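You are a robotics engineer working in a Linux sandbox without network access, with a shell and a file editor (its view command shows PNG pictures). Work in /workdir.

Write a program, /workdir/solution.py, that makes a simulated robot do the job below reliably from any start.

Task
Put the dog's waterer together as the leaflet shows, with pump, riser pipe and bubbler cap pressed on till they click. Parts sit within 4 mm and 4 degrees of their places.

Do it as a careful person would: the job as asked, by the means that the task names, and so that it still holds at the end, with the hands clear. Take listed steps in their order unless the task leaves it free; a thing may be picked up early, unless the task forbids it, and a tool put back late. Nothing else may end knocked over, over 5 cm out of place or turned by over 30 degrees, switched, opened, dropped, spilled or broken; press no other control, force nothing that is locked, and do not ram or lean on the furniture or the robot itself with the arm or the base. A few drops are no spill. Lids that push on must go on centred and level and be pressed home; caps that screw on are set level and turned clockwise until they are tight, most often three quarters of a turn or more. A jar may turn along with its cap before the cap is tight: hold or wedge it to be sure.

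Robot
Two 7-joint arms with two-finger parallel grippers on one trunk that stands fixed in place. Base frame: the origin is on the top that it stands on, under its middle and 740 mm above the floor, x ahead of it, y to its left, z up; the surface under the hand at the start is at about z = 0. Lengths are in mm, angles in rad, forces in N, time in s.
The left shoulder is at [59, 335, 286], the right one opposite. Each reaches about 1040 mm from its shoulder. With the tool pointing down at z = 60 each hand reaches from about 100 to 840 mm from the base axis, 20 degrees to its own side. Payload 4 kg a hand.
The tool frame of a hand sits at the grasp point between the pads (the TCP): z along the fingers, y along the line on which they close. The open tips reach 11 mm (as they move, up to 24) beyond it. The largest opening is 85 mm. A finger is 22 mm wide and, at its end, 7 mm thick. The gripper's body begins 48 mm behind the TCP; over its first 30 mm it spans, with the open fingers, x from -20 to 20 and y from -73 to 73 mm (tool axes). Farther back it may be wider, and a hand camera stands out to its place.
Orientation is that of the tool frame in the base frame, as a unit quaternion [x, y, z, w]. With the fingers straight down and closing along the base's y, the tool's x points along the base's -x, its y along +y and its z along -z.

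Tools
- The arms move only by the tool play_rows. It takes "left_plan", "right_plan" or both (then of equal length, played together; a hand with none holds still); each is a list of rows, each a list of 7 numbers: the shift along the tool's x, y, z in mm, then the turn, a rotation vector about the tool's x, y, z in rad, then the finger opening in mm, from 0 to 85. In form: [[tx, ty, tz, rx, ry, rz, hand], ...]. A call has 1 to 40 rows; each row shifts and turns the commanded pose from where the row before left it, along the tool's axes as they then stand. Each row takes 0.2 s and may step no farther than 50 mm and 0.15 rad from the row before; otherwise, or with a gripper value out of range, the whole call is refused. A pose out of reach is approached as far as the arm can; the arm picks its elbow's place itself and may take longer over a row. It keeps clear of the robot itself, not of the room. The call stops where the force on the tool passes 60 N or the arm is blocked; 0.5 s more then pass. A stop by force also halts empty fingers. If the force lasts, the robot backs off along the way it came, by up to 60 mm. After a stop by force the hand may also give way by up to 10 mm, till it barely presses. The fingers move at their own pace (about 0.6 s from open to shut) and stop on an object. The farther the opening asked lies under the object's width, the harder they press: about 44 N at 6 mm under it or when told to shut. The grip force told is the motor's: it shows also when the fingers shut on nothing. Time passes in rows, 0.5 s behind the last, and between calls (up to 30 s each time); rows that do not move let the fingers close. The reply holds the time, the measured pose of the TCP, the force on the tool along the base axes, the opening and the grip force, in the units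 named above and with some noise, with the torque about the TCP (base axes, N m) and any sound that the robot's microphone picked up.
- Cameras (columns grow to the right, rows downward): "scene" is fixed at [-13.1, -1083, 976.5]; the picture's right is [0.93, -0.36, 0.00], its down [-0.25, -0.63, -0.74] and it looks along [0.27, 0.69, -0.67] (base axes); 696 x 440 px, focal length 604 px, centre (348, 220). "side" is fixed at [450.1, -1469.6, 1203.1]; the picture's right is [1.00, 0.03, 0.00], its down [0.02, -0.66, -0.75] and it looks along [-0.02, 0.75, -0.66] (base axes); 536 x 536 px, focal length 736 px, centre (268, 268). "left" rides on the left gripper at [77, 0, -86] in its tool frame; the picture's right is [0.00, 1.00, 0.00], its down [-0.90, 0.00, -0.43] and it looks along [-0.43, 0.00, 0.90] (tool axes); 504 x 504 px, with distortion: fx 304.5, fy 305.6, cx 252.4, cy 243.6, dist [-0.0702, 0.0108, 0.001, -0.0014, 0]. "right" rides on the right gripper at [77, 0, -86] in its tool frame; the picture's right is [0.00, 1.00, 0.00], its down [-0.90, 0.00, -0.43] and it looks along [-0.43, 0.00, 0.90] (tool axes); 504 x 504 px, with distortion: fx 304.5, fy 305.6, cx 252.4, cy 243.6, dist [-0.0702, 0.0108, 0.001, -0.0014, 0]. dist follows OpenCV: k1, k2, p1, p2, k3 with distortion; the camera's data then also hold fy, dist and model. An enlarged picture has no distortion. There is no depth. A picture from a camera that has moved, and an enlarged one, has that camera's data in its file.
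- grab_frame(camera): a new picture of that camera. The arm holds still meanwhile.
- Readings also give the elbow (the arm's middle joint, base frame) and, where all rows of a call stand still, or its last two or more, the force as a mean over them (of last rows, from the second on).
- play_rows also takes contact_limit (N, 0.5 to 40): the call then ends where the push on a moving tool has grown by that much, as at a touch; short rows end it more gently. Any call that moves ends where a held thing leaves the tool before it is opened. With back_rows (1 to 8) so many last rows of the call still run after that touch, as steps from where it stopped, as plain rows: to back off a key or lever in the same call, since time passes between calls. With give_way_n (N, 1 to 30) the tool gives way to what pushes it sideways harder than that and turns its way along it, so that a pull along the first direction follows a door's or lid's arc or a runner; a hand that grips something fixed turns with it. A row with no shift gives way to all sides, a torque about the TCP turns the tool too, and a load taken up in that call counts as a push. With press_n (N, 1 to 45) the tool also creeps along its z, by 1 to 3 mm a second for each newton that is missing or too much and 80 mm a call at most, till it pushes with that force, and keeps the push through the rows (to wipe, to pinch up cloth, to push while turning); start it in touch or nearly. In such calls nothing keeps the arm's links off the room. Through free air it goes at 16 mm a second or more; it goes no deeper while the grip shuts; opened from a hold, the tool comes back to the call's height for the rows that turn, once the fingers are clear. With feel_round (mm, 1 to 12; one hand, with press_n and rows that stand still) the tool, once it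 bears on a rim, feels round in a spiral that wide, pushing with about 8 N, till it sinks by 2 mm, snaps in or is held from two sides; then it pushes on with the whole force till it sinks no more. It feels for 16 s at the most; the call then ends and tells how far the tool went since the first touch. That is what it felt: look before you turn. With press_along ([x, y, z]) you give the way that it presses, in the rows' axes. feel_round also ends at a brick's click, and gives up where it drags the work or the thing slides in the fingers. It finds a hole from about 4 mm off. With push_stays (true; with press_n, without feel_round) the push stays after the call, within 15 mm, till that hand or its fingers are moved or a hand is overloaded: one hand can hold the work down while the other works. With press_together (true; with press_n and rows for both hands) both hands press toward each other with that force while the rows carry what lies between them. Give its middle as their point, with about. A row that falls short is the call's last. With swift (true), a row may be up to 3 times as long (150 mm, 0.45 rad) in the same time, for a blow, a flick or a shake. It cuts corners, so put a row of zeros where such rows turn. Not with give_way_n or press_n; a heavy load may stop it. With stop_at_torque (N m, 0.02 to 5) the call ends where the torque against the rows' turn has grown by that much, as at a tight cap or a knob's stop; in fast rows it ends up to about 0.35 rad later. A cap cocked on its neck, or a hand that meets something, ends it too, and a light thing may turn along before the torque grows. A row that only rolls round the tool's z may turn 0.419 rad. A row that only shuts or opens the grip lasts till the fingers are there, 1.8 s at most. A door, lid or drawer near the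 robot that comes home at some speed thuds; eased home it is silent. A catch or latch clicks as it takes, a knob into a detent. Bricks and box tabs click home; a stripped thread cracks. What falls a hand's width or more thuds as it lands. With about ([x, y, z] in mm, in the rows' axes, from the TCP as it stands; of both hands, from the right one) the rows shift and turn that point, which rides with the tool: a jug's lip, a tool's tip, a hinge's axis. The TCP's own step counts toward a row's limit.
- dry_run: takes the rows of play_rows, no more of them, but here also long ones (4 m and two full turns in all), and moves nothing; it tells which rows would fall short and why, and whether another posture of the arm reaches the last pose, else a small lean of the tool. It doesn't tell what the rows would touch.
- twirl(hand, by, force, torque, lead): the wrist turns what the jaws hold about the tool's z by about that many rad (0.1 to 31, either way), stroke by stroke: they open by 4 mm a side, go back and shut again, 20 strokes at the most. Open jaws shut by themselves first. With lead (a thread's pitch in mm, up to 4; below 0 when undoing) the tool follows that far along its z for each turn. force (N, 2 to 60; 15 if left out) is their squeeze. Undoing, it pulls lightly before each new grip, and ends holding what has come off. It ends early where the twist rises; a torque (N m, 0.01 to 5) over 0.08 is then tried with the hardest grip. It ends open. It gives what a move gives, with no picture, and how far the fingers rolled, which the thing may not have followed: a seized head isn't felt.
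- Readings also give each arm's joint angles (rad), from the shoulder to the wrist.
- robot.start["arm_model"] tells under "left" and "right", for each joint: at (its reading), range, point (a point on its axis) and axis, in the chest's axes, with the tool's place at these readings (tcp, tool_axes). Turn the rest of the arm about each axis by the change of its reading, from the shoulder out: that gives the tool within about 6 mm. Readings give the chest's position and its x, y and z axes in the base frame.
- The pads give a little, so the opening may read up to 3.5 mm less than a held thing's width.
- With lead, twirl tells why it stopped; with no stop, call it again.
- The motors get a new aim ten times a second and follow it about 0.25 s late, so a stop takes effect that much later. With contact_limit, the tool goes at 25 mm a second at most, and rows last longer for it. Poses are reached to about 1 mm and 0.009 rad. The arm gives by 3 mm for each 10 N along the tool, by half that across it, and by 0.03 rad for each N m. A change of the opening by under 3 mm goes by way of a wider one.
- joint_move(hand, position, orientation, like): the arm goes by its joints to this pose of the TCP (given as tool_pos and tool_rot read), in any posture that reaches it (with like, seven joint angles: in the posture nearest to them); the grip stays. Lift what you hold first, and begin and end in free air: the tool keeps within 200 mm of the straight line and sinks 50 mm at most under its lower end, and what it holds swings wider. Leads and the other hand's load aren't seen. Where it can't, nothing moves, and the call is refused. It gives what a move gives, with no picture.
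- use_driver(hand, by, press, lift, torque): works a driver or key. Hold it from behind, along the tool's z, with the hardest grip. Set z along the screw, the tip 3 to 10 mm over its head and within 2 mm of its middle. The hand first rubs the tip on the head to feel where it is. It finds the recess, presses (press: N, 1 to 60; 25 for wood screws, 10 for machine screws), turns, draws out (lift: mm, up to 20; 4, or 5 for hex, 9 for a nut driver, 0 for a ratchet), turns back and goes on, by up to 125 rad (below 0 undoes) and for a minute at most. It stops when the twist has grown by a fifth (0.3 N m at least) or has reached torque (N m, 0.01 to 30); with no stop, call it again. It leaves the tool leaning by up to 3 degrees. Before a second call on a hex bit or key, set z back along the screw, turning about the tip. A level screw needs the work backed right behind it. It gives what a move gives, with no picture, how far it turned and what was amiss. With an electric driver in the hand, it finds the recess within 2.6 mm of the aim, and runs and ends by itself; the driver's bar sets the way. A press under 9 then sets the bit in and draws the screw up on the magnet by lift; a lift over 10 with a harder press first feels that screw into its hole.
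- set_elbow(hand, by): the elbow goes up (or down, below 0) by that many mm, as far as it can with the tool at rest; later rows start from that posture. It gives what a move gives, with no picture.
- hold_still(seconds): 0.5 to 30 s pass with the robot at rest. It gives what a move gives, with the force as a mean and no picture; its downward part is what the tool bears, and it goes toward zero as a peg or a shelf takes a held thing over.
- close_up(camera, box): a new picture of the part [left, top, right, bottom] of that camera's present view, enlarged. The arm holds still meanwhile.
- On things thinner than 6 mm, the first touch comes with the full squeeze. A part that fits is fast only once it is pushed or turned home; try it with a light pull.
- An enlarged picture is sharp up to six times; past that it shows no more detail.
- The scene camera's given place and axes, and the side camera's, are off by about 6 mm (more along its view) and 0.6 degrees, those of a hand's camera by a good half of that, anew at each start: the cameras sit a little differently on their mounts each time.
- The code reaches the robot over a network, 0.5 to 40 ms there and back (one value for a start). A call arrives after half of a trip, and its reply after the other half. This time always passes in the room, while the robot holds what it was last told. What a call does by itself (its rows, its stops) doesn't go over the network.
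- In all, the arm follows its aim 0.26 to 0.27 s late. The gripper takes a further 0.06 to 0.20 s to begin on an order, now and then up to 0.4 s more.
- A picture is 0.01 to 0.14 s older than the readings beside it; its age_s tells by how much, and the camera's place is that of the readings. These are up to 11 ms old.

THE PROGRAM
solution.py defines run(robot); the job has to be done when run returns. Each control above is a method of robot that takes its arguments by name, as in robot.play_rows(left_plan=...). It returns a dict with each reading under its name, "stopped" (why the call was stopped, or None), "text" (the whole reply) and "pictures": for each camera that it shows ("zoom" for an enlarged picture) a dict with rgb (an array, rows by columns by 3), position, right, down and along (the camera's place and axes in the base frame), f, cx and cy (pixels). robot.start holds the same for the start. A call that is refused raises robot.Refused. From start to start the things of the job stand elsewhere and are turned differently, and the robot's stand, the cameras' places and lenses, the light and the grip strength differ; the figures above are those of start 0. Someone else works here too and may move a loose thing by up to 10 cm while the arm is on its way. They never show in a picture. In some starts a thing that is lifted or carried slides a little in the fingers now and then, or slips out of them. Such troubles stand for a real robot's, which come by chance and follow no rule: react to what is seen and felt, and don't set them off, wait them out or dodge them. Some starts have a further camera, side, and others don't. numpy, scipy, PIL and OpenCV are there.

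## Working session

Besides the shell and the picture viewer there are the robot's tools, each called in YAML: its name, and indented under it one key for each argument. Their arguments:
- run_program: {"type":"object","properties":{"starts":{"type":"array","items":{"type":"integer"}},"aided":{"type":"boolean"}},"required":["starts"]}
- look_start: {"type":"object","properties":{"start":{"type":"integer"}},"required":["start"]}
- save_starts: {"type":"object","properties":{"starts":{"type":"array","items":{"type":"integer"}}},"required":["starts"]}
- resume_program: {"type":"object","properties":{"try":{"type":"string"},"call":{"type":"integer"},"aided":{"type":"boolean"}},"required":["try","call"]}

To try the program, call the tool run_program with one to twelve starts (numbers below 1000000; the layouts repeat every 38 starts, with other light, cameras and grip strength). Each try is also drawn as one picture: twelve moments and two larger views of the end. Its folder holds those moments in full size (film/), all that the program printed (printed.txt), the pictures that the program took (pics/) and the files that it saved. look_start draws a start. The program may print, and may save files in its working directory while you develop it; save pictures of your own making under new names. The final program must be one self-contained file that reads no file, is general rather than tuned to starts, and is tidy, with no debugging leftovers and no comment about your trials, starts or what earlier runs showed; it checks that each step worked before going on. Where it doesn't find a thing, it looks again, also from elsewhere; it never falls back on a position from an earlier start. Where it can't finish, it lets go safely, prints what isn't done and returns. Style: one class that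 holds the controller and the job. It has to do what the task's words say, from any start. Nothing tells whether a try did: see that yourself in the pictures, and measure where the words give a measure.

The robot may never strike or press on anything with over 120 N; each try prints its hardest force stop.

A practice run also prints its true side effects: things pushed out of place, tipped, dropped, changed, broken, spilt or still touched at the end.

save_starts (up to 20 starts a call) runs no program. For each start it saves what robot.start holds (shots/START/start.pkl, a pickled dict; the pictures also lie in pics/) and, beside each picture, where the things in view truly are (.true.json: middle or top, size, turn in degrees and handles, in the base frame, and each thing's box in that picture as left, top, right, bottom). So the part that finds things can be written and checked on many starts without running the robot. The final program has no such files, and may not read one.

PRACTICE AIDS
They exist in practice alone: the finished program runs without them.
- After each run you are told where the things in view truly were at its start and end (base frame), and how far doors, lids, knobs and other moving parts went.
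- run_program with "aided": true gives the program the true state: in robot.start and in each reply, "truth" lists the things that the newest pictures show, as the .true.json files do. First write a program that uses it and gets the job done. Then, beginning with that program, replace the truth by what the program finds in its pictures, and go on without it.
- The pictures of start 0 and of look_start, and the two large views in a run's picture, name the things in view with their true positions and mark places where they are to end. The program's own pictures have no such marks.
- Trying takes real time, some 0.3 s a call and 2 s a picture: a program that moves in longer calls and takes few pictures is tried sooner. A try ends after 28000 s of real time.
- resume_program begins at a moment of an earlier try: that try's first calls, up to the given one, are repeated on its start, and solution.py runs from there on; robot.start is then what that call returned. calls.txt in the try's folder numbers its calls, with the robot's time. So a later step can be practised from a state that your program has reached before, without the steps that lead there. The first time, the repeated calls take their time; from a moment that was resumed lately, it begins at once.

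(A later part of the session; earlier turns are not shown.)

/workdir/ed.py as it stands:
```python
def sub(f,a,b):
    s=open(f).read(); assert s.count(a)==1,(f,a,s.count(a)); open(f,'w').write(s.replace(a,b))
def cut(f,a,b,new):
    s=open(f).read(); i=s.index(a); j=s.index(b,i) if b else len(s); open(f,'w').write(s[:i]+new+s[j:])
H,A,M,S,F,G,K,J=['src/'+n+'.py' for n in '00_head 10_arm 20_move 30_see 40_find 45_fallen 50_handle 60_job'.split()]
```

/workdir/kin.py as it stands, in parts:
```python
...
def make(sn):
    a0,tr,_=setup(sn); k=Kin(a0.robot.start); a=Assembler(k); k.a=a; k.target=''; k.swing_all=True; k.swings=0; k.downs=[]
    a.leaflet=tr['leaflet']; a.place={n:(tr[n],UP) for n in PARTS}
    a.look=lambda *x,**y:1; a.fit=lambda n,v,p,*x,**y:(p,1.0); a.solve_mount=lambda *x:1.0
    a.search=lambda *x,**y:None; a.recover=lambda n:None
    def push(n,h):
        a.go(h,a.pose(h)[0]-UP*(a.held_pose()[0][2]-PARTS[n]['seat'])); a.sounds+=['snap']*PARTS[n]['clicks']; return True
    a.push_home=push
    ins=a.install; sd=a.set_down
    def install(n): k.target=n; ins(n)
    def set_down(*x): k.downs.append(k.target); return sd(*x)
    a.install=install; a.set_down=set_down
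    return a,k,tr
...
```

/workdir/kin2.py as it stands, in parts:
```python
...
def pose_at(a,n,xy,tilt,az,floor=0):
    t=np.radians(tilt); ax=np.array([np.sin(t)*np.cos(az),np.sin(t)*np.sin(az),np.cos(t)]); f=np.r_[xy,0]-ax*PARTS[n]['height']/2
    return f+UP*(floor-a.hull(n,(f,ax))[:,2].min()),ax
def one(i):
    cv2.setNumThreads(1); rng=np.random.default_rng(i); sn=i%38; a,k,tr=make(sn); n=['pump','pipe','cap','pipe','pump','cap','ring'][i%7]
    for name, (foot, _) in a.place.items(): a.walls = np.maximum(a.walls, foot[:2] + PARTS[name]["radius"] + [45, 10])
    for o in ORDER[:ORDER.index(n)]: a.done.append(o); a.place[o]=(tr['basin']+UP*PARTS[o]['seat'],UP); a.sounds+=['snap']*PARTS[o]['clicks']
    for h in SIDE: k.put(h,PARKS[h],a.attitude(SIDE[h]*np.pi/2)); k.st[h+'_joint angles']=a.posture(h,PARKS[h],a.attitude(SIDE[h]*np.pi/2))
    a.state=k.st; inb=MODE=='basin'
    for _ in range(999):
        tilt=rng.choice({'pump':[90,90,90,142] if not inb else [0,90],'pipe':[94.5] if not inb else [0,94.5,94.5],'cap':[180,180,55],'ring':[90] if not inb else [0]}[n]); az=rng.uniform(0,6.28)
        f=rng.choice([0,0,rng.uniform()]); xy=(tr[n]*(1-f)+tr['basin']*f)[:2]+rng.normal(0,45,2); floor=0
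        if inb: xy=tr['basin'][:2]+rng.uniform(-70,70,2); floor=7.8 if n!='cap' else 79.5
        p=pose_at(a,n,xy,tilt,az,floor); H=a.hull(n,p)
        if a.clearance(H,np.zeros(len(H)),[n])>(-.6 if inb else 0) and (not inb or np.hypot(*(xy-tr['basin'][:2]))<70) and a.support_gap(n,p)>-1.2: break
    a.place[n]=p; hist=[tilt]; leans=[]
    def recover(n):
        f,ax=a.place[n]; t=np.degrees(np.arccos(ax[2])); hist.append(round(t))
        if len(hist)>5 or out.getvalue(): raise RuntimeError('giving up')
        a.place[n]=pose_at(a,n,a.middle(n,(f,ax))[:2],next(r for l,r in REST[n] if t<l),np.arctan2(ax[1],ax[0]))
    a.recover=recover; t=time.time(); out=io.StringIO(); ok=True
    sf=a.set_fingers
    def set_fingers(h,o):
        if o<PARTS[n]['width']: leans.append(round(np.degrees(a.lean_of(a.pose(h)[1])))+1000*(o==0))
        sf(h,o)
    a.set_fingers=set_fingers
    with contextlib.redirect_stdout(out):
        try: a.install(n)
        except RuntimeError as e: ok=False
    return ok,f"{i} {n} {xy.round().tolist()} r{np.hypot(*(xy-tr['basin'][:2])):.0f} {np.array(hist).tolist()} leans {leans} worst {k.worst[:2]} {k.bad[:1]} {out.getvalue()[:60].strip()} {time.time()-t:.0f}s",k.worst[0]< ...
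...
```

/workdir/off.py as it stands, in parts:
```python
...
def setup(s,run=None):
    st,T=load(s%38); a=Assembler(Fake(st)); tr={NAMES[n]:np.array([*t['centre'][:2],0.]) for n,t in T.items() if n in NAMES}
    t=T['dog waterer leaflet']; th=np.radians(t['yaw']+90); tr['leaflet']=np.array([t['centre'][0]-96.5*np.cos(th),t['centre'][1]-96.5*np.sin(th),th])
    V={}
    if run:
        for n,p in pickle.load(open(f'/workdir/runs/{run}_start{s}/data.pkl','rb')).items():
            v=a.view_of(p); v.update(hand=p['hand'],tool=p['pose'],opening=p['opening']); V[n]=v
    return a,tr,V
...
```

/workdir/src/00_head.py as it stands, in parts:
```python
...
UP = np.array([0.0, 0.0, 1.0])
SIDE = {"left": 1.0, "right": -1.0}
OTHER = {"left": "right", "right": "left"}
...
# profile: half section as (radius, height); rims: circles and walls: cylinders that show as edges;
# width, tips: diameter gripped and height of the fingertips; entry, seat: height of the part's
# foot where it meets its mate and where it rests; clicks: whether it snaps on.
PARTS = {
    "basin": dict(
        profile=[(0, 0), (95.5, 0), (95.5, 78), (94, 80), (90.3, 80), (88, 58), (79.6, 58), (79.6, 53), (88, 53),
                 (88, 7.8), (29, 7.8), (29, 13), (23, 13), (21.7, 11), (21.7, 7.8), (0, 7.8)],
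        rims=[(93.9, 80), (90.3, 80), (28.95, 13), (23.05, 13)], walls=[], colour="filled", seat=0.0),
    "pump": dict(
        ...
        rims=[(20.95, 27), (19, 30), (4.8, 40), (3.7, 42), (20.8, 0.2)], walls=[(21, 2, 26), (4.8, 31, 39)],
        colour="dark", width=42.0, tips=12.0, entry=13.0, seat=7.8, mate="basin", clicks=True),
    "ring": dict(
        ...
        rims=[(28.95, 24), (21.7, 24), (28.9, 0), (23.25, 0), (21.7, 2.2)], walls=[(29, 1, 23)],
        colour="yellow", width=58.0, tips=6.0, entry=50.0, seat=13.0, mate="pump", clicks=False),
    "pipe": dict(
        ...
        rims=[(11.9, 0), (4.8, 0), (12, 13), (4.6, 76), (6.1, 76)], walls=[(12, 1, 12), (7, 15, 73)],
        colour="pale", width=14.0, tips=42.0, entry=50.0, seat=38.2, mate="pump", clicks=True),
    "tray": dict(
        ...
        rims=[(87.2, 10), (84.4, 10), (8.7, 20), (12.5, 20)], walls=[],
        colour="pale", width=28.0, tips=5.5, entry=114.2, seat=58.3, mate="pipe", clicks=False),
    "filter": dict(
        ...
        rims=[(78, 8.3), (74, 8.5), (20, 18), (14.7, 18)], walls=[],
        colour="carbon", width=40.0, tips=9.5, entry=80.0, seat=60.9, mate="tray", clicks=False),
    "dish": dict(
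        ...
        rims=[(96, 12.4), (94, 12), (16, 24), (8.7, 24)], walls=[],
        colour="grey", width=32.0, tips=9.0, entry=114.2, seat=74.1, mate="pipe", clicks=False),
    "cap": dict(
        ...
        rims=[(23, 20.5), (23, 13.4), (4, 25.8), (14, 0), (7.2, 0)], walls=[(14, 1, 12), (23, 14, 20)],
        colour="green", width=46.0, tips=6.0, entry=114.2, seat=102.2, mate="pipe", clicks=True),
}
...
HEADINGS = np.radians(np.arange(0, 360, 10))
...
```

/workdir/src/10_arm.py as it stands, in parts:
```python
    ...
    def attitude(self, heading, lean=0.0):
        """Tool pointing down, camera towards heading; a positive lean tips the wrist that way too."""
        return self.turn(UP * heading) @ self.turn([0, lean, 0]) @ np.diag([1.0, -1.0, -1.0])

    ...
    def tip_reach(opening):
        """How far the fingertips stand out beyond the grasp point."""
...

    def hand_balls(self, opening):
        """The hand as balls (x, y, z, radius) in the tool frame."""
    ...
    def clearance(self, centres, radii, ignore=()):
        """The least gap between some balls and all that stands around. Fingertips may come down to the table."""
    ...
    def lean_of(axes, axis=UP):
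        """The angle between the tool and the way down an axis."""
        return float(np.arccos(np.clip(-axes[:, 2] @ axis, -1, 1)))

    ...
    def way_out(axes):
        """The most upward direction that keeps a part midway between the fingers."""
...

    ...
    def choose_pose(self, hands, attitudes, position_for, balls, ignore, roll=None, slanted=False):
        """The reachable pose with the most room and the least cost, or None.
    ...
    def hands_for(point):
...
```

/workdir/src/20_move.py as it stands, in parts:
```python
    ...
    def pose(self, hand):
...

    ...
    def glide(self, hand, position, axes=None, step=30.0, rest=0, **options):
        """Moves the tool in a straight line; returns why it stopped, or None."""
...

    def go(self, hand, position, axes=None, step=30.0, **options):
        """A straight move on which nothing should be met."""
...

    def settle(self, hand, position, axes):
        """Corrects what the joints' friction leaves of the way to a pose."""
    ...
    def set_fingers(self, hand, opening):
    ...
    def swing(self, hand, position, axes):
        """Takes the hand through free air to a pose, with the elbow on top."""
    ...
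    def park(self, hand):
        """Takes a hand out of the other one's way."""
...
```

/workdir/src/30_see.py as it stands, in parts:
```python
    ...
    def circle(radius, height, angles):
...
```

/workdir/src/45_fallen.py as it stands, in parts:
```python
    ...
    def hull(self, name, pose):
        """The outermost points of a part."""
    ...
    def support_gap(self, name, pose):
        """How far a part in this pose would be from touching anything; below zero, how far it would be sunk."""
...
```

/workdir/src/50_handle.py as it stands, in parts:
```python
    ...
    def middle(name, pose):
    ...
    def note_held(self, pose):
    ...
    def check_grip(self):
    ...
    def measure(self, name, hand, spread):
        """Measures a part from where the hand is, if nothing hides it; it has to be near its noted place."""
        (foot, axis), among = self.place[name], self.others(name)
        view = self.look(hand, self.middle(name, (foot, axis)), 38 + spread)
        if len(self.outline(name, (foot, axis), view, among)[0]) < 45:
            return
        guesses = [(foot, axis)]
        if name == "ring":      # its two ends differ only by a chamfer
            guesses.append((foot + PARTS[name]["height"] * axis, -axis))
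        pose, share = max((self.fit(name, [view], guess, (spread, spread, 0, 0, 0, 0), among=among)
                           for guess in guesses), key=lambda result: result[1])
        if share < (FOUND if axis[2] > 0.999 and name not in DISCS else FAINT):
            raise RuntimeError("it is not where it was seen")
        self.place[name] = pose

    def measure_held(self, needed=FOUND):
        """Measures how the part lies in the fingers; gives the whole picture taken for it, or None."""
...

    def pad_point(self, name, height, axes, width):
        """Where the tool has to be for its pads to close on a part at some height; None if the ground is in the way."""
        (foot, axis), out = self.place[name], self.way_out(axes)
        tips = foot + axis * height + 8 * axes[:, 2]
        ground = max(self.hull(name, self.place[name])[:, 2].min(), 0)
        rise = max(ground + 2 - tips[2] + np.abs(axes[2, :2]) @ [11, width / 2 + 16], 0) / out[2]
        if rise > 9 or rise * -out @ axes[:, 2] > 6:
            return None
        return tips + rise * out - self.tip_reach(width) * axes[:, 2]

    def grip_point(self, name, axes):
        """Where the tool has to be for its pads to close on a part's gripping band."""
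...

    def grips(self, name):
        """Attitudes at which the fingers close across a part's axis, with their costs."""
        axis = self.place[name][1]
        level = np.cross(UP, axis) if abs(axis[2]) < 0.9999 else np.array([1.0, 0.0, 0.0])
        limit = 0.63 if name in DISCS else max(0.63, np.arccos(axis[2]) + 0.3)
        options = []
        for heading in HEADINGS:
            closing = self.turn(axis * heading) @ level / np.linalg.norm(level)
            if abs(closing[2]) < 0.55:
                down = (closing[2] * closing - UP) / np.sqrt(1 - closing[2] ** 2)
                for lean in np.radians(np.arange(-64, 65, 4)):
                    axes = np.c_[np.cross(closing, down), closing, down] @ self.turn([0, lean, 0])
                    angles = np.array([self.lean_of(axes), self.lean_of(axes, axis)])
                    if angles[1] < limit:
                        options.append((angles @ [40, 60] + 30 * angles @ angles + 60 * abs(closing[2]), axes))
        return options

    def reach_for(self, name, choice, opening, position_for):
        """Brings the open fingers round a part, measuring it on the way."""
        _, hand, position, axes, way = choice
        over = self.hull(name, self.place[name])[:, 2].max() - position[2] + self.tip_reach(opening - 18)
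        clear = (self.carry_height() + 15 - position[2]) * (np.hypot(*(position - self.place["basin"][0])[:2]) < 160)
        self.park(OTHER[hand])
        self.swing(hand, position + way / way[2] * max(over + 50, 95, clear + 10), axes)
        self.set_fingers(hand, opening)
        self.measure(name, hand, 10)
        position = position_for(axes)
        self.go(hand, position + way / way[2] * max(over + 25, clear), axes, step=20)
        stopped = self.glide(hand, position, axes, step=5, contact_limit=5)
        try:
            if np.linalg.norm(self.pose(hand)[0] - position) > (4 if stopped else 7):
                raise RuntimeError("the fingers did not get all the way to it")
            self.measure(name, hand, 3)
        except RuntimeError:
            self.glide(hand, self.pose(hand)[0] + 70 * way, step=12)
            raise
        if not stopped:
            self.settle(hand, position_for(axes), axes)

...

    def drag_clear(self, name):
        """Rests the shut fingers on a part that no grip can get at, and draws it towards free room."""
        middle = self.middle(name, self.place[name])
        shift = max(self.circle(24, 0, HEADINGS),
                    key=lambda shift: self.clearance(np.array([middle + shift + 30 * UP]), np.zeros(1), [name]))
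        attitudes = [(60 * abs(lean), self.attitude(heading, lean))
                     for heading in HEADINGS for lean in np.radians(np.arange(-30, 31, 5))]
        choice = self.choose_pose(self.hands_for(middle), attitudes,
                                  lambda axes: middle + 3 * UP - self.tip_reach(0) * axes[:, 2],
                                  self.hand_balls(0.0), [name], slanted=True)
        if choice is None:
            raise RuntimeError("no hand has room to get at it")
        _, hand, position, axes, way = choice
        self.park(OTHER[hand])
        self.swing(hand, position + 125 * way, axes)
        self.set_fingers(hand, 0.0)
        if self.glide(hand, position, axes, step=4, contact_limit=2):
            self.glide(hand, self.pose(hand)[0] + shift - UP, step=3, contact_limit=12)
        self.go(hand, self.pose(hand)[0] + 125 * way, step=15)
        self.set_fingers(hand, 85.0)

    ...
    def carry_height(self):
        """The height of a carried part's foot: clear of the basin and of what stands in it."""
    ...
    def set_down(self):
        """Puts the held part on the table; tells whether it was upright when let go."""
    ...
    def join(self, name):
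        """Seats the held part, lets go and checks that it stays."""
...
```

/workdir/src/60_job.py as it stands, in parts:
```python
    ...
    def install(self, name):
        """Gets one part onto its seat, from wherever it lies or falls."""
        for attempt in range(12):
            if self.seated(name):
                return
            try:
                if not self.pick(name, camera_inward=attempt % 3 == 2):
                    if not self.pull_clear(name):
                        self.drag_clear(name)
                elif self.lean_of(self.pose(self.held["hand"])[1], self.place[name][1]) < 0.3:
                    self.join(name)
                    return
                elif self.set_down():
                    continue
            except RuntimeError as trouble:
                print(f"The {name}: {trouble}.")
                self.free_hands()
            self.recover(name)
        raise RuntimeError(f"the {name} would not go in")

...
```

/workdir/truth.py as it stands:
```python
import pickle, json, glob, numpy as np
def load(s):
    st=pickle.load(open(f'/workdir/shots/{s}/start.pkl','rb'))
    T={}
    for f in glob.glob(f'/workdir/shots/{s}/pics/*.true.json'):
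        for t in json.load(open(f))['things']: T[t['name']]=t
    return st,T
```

```bash
cd /workdir && export OMP_NUM_THREADS=1 && cp -r src old/src_b && python - <<'E'
from ed import *
sub(H,'width=42.0, tips=12.0,','bands=[(42, 12), (9.6, 32)],')
sub(H,'width=58.0, tips=6.0,','bands=[(58, 6)],')
sub(H,'width=14.0, tips=42.0,','bands=[(14, 42), (14, 28), (14, 54), (14, 15)],')
sub(H,'width=28.0, tips=5.5,','bands=[(28, 5.5)],')
sub(H,'width=40.0, tips=9.5,','bands=[(40, 9.5)],')
sub(H,'width=32.0, tips=9.0,','bands=[(32, 9)],')
sub(H,'width=46.0, tips=6.0,','bands=[(46, 6)],')
sub(H,'''# width, tips: diameter gripped and height of the fingertips; entry, seat: height of the part's
# foot where it meets its mate and where it rests; clicks: whether it snaps on.''','''# bands: where it can be gripped, as (diameter, height of the fingertips), the first to put it in by;
# entry, seat: height of its foot where it meets its mate and where it rests; clicks: whether it snaps on.''')
cut(K,'    def pad_point(','    def grips(','''    def grip_point(self, name, band, axes):
        """Where the tool has to be for its pads to close on a band of a part; None if the ground is in the way."""
        (foot, axis), (width, height), out = self.place[name], band, self.way_out(axes)
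        slant = self.lean_of(axes, axis)
        tips = foot + axis * (height + max(8, 8 * np.cos(slant) + 11 * np.sin(slant))) + 8 * axes[:, 2]
        ground = max(self.hull(name, self.place[name])[:, 2].min(), 0)
        rise = max(ground + 2 - tips[2] + np.abs(axes[2, :2]) @ [11, width / 2 + 16], 0) / out[2]
        if rise > 9 or rise * -out @ axes[:, 2] > 6:
            return None
        return tips + rise * out - self.tip_reach(width) * axes[:, 2]

''')
cut(K,'    def reach_for(','    def drag_clear(','''    def reach_for(self, name, band, opening, choice):
        """Brings the open fingers round a part, measuring it on the way."""
        _, hand, position, axes, way = choice
        over = self.hull(name, self.place[name])[:, 2].max() - position[2] + self.tip_reach(band[0])
        clear = (self.carry_height() + 15 - position[2]) * (np.hypot(*(position - self.place["basin"][0])[:2]) < 160)
        from_middle = position - self.middle(name, self.place[name])
        self.park(OTHER[hand])
        self.swing(hand, position + way / way[2] * max(over + 50, 95, clear + 10), axes)
        self.set_fingers(hand, opening)
        position = self.measure(name, hand, 10) + from_middle
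        self.go(hand, position + way / way[2] * max(over + 25, clear), axes, step=20)
        stopped = self.glide(hand, position, axes, step=5, contact_limit=5)
        try:
            if np.linalg.norm(self.pose(hand)[0] - position) > (4 if stopped else 7):
                raise RuntimeError("the fingers did not get all the way to it")
            position = self.measure(name, hand, 3) + from_middle
        except RuntimeError:
            self.glide(hand, self.pose(hand)[0] + 70 * way, step=12)
            raise
        if not stopped:
            self.settle(hand, position, axes)

    def pick(self, name, band, camera_inward):
        """Grips a part by a band, as nearly from its top as there is room for; False if there is no room."""
        width, hands = band[0], self.hands_for(self.place[name][0])
        for opening in (width + 18, width + 9):
            choice = self.choose_pose(hands, self.grips(name), functools.partial(self.grip_point, name, band),
                                      self.hand_balls(opening), [name],
                                      -1.6 * SIDE[hands[0]] if camera_inward else None, slanted=True)
            if choice:
                self.reach_for(name, band, opening, choice)
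                self.held = dict(name=name, hand=choice[1], width=width)
                self.note_held(self.place[name])
                self.held["pose"][0][1] -= self.middle(name, self.held["pose"])[1]    # closing draws it to the middle
                self.set_fingers(choice[1], max(width - 10, 0))
                self.check_grip()
                return True
        return False

''')
sub(K,'''        """Measures a part from where the hand is, if nothing hides it; it has to be near its noted place."""''','''        """Measures a part near its noted place from where the hand is, unless it is hidden; gives its middle."""''')
sub(K,'''[0]) < 45:
            return
''','''[0]) < 45:
            return self.middle(name, (foot, axis))
''')
sub(K,'''            raise RuntimeError("it is not where it was seen")
        self.place[name] = pose
''','''            raise RuntimeError("it is not where it was seen")
        self.place[name] = pose
        return self.middle(name, pose)
''')
cut(J,'            try:\n                if not self.pick(','            except RuntimeError as trouble:\n                print(f"The {name}','''            try:
                band = next((band for band in bands if self.pick(name, band, camera_inward=attempt % 3 == 2)), None)
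                if band is None:
                    self.drag_clear(name)
                elif band == bands[0] and self.lean_of(self.pose(self.held["hand"])[1], self.place[name][1]) < 0.3:
                    self.join(name)
                    return
                elif self.set_down():
                    continue
''')
sub(J,'''        for attempt in range(12):
''','''        bands = PARTS[name]["bands"]
        for attempt in range(12):
''')
E
grep -n "\"width\"\]\|'width'\]" src/*.py dev_d.py kin*.py | cut -c1-140
```

```text
src/10_arm.py:99:        return np.r_[self.hand_balls(self.held["width"]), np.c_[hull, np.zeros(len(hull))]]
src/50_handle.py:21:        return bool(self.held) and abs(self.state[self.held["hand"] + "_opening"] - self.held["width"]) < 4.5
src/50_handle.py:158:                                  self.hand_balls(min(85.0, self.held["width"] + 18)), [name, "basin", *self.done],
src/50_handle.py:230:        self.set_fingers(hand, min(85.0, self.held["width"] + 18))
dev_d.py:59:            R_=[r+[a.opening[hand]] for r in rows[:i]]+[r+[min(85,a.held['width']+20)] for r in (rows[i:]+[[0.]*6]*4)[:4]]
kin.py:9:        if a.held and a.held['hand']==h and 'pose' in a.held and tag=='rows' and a.opening[h]<a.held['width']: b=a.load_balls()
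kin.py:24:        s.put(h,p,R); s.st[h+'_opening']=max(r[6],s.a.held['width'] if s.a.held and s.a.held['hand']==h else 0)
kin2.py:28:        if o<PARTS[n]['width']: leans.append(round(np.degrees(a.lean_of(a.pose(h)[1])))+1000*(o==0))
```

```bash
cd /workdir && export OMP_NUM_THREADS=1 OPENBLAS_NUM_THREADS=1 && python - <<'E'
from ed import *
sub('kin2.py',"if o<PARTS[n]['width']: leans.append(round(np.degrees(a.lean_of(a.pose(h)[1])))+1000*(o==0))","if a.held and o<a.held['width']: leans.append(round(np.degrees(a.lean_of(a.pose(h)[1])))+1000*band[0])")
sub('kin2.py',"    sf=a.set_fingers\n","""    sf=a.set_fingers; band=[0]; pk=a.pick; dc=a.drag_clear; dragged=[]
    def pick(n,b,**kw): band[0]=PARTS[n]['bands'].index(b); return pk(n,b,**kw)
    def drag(n):
        dc(n); m=a.middle(n,a.place[n]); leans.append(9999); dragged.append(1)
        sh=max(a.circle(24,0,HEADINGS),key=lambda s:a.clearance(np.array([m+s+30*UP]),np.zeros(1),[n]))
        for _ in range(12):
            q=(a.place[n][0]+sh/24,a.place[n][1])
            if a.support_gap(n,q)>-1.3: a.place[n]=q
    a.pick=pick; a.drag_clear=drag
""")
sub('kin2.py',"    def recover(n):\n","    def recover(n):\n        if dragged:\n            dragged.pop()\n            if leans.count(9999)>3: raise RuntimeError('drags')\n            return\n")
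sub('kin2.py',"np.hypot(*(xy-tr['basin'][:2]))<70)","np.hypot(*(xy-tr['basin'][:2]))<75)")
sub('kin2.py',"rng.uniform(-70,70,2)","rng.uniform(-75,75,2)")
E
timeout 560 python kin2.py basin 0 56 | cut -c1-150
```

```text
multiprocessing.pool.RemoteTraceback: 
"""
Traceback (most recent call last):
  File "/workdir/kin2.py", line 44, in one
    try: a.install(n)
         ~~~~~~~~~^^^
  File "/workdir/kin.py", line 43, in install
    def install(n): k.target=n; ins(n)
                                ~~~^^^
  File "<string>", line 1473, in install
  File "<string>", line 1473, in <genexpr>
  File "/workdir/kin2.py", line 31, in pick
    def pick(n,b,**kw): band[0]=PARTS[n]['bands'].index(b); return pk(n,b,**kw)
                                                                   ~~^^^^^^^^^^
  File "<string>", line 1118, in pick
  File "<string>", line 1097, in reach_for
  File "<string>", line 1027, in measure
  File "<string>", line 540, in outline
  File "<string>", line 467, in camera
TypeError: 'int' object is not subscriptable
"""

The above exception was the direct cause of the following exception:

Traceback (most recent call last):
  File "/workdir/kin2.py", line 51, in <module>
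    for ok,s,odd in P.imap(one,range(int(sys.argv[2]),int(sys.argv[3]))):
                    ~~~~~~^^^^^^^^^^^^^^^^^^^^^^^^^^^^^^^^^^^^^^^^^^^^^^
TypeError: 'int' object is not subscriptable
```

```bash
cd /workdir && export OMP_NUM_THREADS=1 OPENBLAS_NUM_THREADS=1 && python - <<'E'
from ed import *
sub('kin.py',"a.search=lambda","a.outline=lambda *x:[range(99)]; a.search=lambda")
E
timeout 570 python kin2.py basin 0 56 | cut -c1-150
```

```text
True 0 pump [412.0, -1.0] r64 [90, 46] leans [1034, 36, 0] worst (0.2, 'rows') []  26s
True 1 pipe [245.0, -21.0] r50 [94.5, 14.0] leans [3019, 0] worst (0.7, 'rows') []  11s
True 6 ring [426.0, 24.0] r58 [0] leans [36, 0] worst (-1.2, 'rows') []  7s
False 8 pipe [247.0, 41.0] r66 [94.5] leans [9999, 9999, 9999, 9999] worst (7.4, 'rows') []  24s
False 10 pipe [312.0, -105.0] r62 [94.5] leans [9999, 9999, 9999, 9999] worst (7.4, 'rows') []  25s
True 13 ring [356.0, -8.0] r59 [0] leans [28, 0] worst (-1.5, 'rows') []  7s
False 15 pipe [344.0, 35.0] r67 [94.5] leans [9999, 9999, 9999, 9999] worst (7.2, 'rows') []  28s
True 20 ring [331.0, -112.0] r58 [0] leans [36, 0] worst (-1.2, 'rows') []  7s
False 24 pipe [378.0, 46.0] r57 [94.5] leans [9999, 9999, 9999, 9999] worst (6.4, 'rows') []  22s
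True 27 ring [210.0, -82.0] r58 [0] leans [9999, 20, 0] worst (-1.5, 'rows') []  21s
True 29 pipe [286.0, 1.0] r74 [94.5, 50.0] leans [3013, 24, 0] worst (2.2, 'rows') []  29s
False 31 pipe [308.0, -73.0] r55 [94.5] leans [9999, 9999, 9999, 9999] worst (7.8, 'rows') []  20s
True 34 ring [314.0, -116.0] r58 [0] leans [28, 0] worst (-1.5, 'rows') []  7s
True 36 pipe [398.0, 6.0] r69 [94.5, 50.0, 28.0] leans [3013, 4, 24, 0] worst (1.2, 'rows') []  32s
True 38 pipe [385.0, 9.0] r44 [94.5, 41.0] leans [3010, 36, 0] worst (0.1, 'rows') []  27s
True 39 pump [214.0, -110.0] r59 [90] leans [1043, 0] worst (4.8, 'rows') []  7s
True 41 ring [391.0, -45.0] r59 [0] leans [32, 0] worst (-0.9, 'rows') []  11s
False 43 pipe [348.0, -156.0] r47 [94.5] leans [9999, 9999, 9999, 9999] worst (6.0, 'rows') []  26s
True 48 ring [375.0, -74.0] r59 [0] leans [28, 0] worst (-1.5, 'rows') []  12s
True 50 pipe [357.0, -198.0] r69 [94.5, 41.0] leans [1016, 36, 0] worst (-0.5, 'rows') [('ik', 'pipe', [497.0, -221.0, 185.0])]  10s
True 55 ring [341.0, -72.0] r59 [0] leans [28, 4] worst (-1.5, 'rows') []  7s
50 56
```

```bash
cd /workdir && export OMP_NUM_THREADS=1 OPENBLAS_NUM_THREADS=1 && cat > t23.py <<'E'
from off import *
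from kin2 import pose_at
from multiprocessing import Pool
def one(r):
    cv2.setNumThreads(1)
    a,tr,_=setup(0); a.leaflet=tr['leaflet']; B=tr['basin']; a.place={'basin':(B,UP),'pump':(B+7.8*UP,UP),'ring':(B+13*UP,UP)}; row=[]; n='pipe'
    for ang in range(40,150,10):
        th=np.radians(200); p=pose_at(a,n,B[:2]+r*np.array([np.cos(th),np.sin(th)]),94.5,th+np.radians(ang),7.8); a.place[n]=p
        if a.support_gap(n,p)<-1.2: row.append('  '); continue
        s=' x'
        for k,b in enumerate(PARTS[n]['bands']):
            if a.choose_pose(['right'],a.grips(n),functools.partial(a.grip_point,n,b),a.hand_balls(b[0]+9),[n],slanted=True): s=' %d'%k; break
        row.append(s)
    return '%2d '%r+' '.join(row)
if __name__=='__main__':
    print('   '+' '.join('%2d'%(x//10) for x in range(40,150,10)))
    with Pool() as P: print(*P.map(one,range(38,76,4),1),sep='\n')
E
time python t23.py x
```

```text
    4  5  6  7  8  9 10 11 12 13 14
38              x  x  x  x         
42           x  x  x  x  x  x      
46           x  x  x  x  x  3  3   
50        x  x  x  x  x  x  3  3   
54     x  x  x  x  x  x  x  x      
58        x  x  x  x  x  x         
62           x  x  x  x            
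66              x  x               
70  x                              
74  x  x                           
real	0m51.480s
user	1m35.675s
sys	0m0.298s
```

```bash
cd /workdir && export OMP_NUM_THREADS=1 OPENBLAS_NUM_THREADS=1 && python - <<'E'
from ed import *
sub(H,'bands=[(42, 12), (9.6, 32)],','bands=[(42, 12), (9.6, 32), (42, None)],')
sub(H,'bands=[(14, 42), (14, 28), (14, 54), (14, 15)],','bands=[(14, 42), (14, 54), (14, 15), (76, None)],')
sub(H,'''# bands: where it can be gripped, as (diameter, height of the fingertips), the first to put it in by;
''','''# bands: where it can be gripped, as width and height of the fingertips (None: end to end), the best first;
''')
sub(K,'''        slant = self.lean_of(axes, axis)
        tips = foot + axis * (height + max(8, 8 * np.cos(slant) + 11 * np.sin(slant))) + 8 * axes[:, 2]
''','''        slant = self.lean_of(axes, axis)
        height = width / 2 if height is None else height + max(8, 8 * np.cos(slant) + 11 * np.sin(slant))
        tips = foot + axis * height + 8 * axes[:, 2]
''')
sub(K,'''    def grips(self, name):
        """Attitudes at which the fingers close across a part's axis, with their costs."""
        axis = self.place[name][1]
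''','''    def grips(self, name, band):
        """Attitudes at which the fingers close on a band of a part, with their costs."""
        axis = self.place[name][1]
        if band[1] is None:
            return [(60 * abs(lean), self.attitude(np.arctan2(axis[1], axis[0]) + side * np.pi / 2, lean))
                    for side in (-1, 1) for lean in np.radians(np.arange(-48, 49, 4)) if abs(axis[2]) < 0.2]
''')
sub(K,'self.grips(name), functools','self.grips(name, band), functools')
sub(K,'for opening in (width + 18, width + 9):','for opening in (min(width + 18, 85), width + 9):')
sub('t23.py',"a.grips(n)","a.grips(n,b)")
sub('t23.py',"s=' %d'%k; break","s=' %d'%k; break")
E
time python t23.py x
```

```text
    4  5  6  7  8  9 10 11 12 13 14
38              x  3  x  x         
42           x  x  3  x  x  x      
46           x  x  x  x  x  2  2   
50        x  x  x  x  x  x  2  2   
54     x  x  x  x  x  x  x  x      
58        x  x  x  x  x  x         
62           x  x  x  x            
66              x  x               
70  x                              
74  x  x                           
real	0m46.914s
user	1m25.923s
sys	0m0.348s
```

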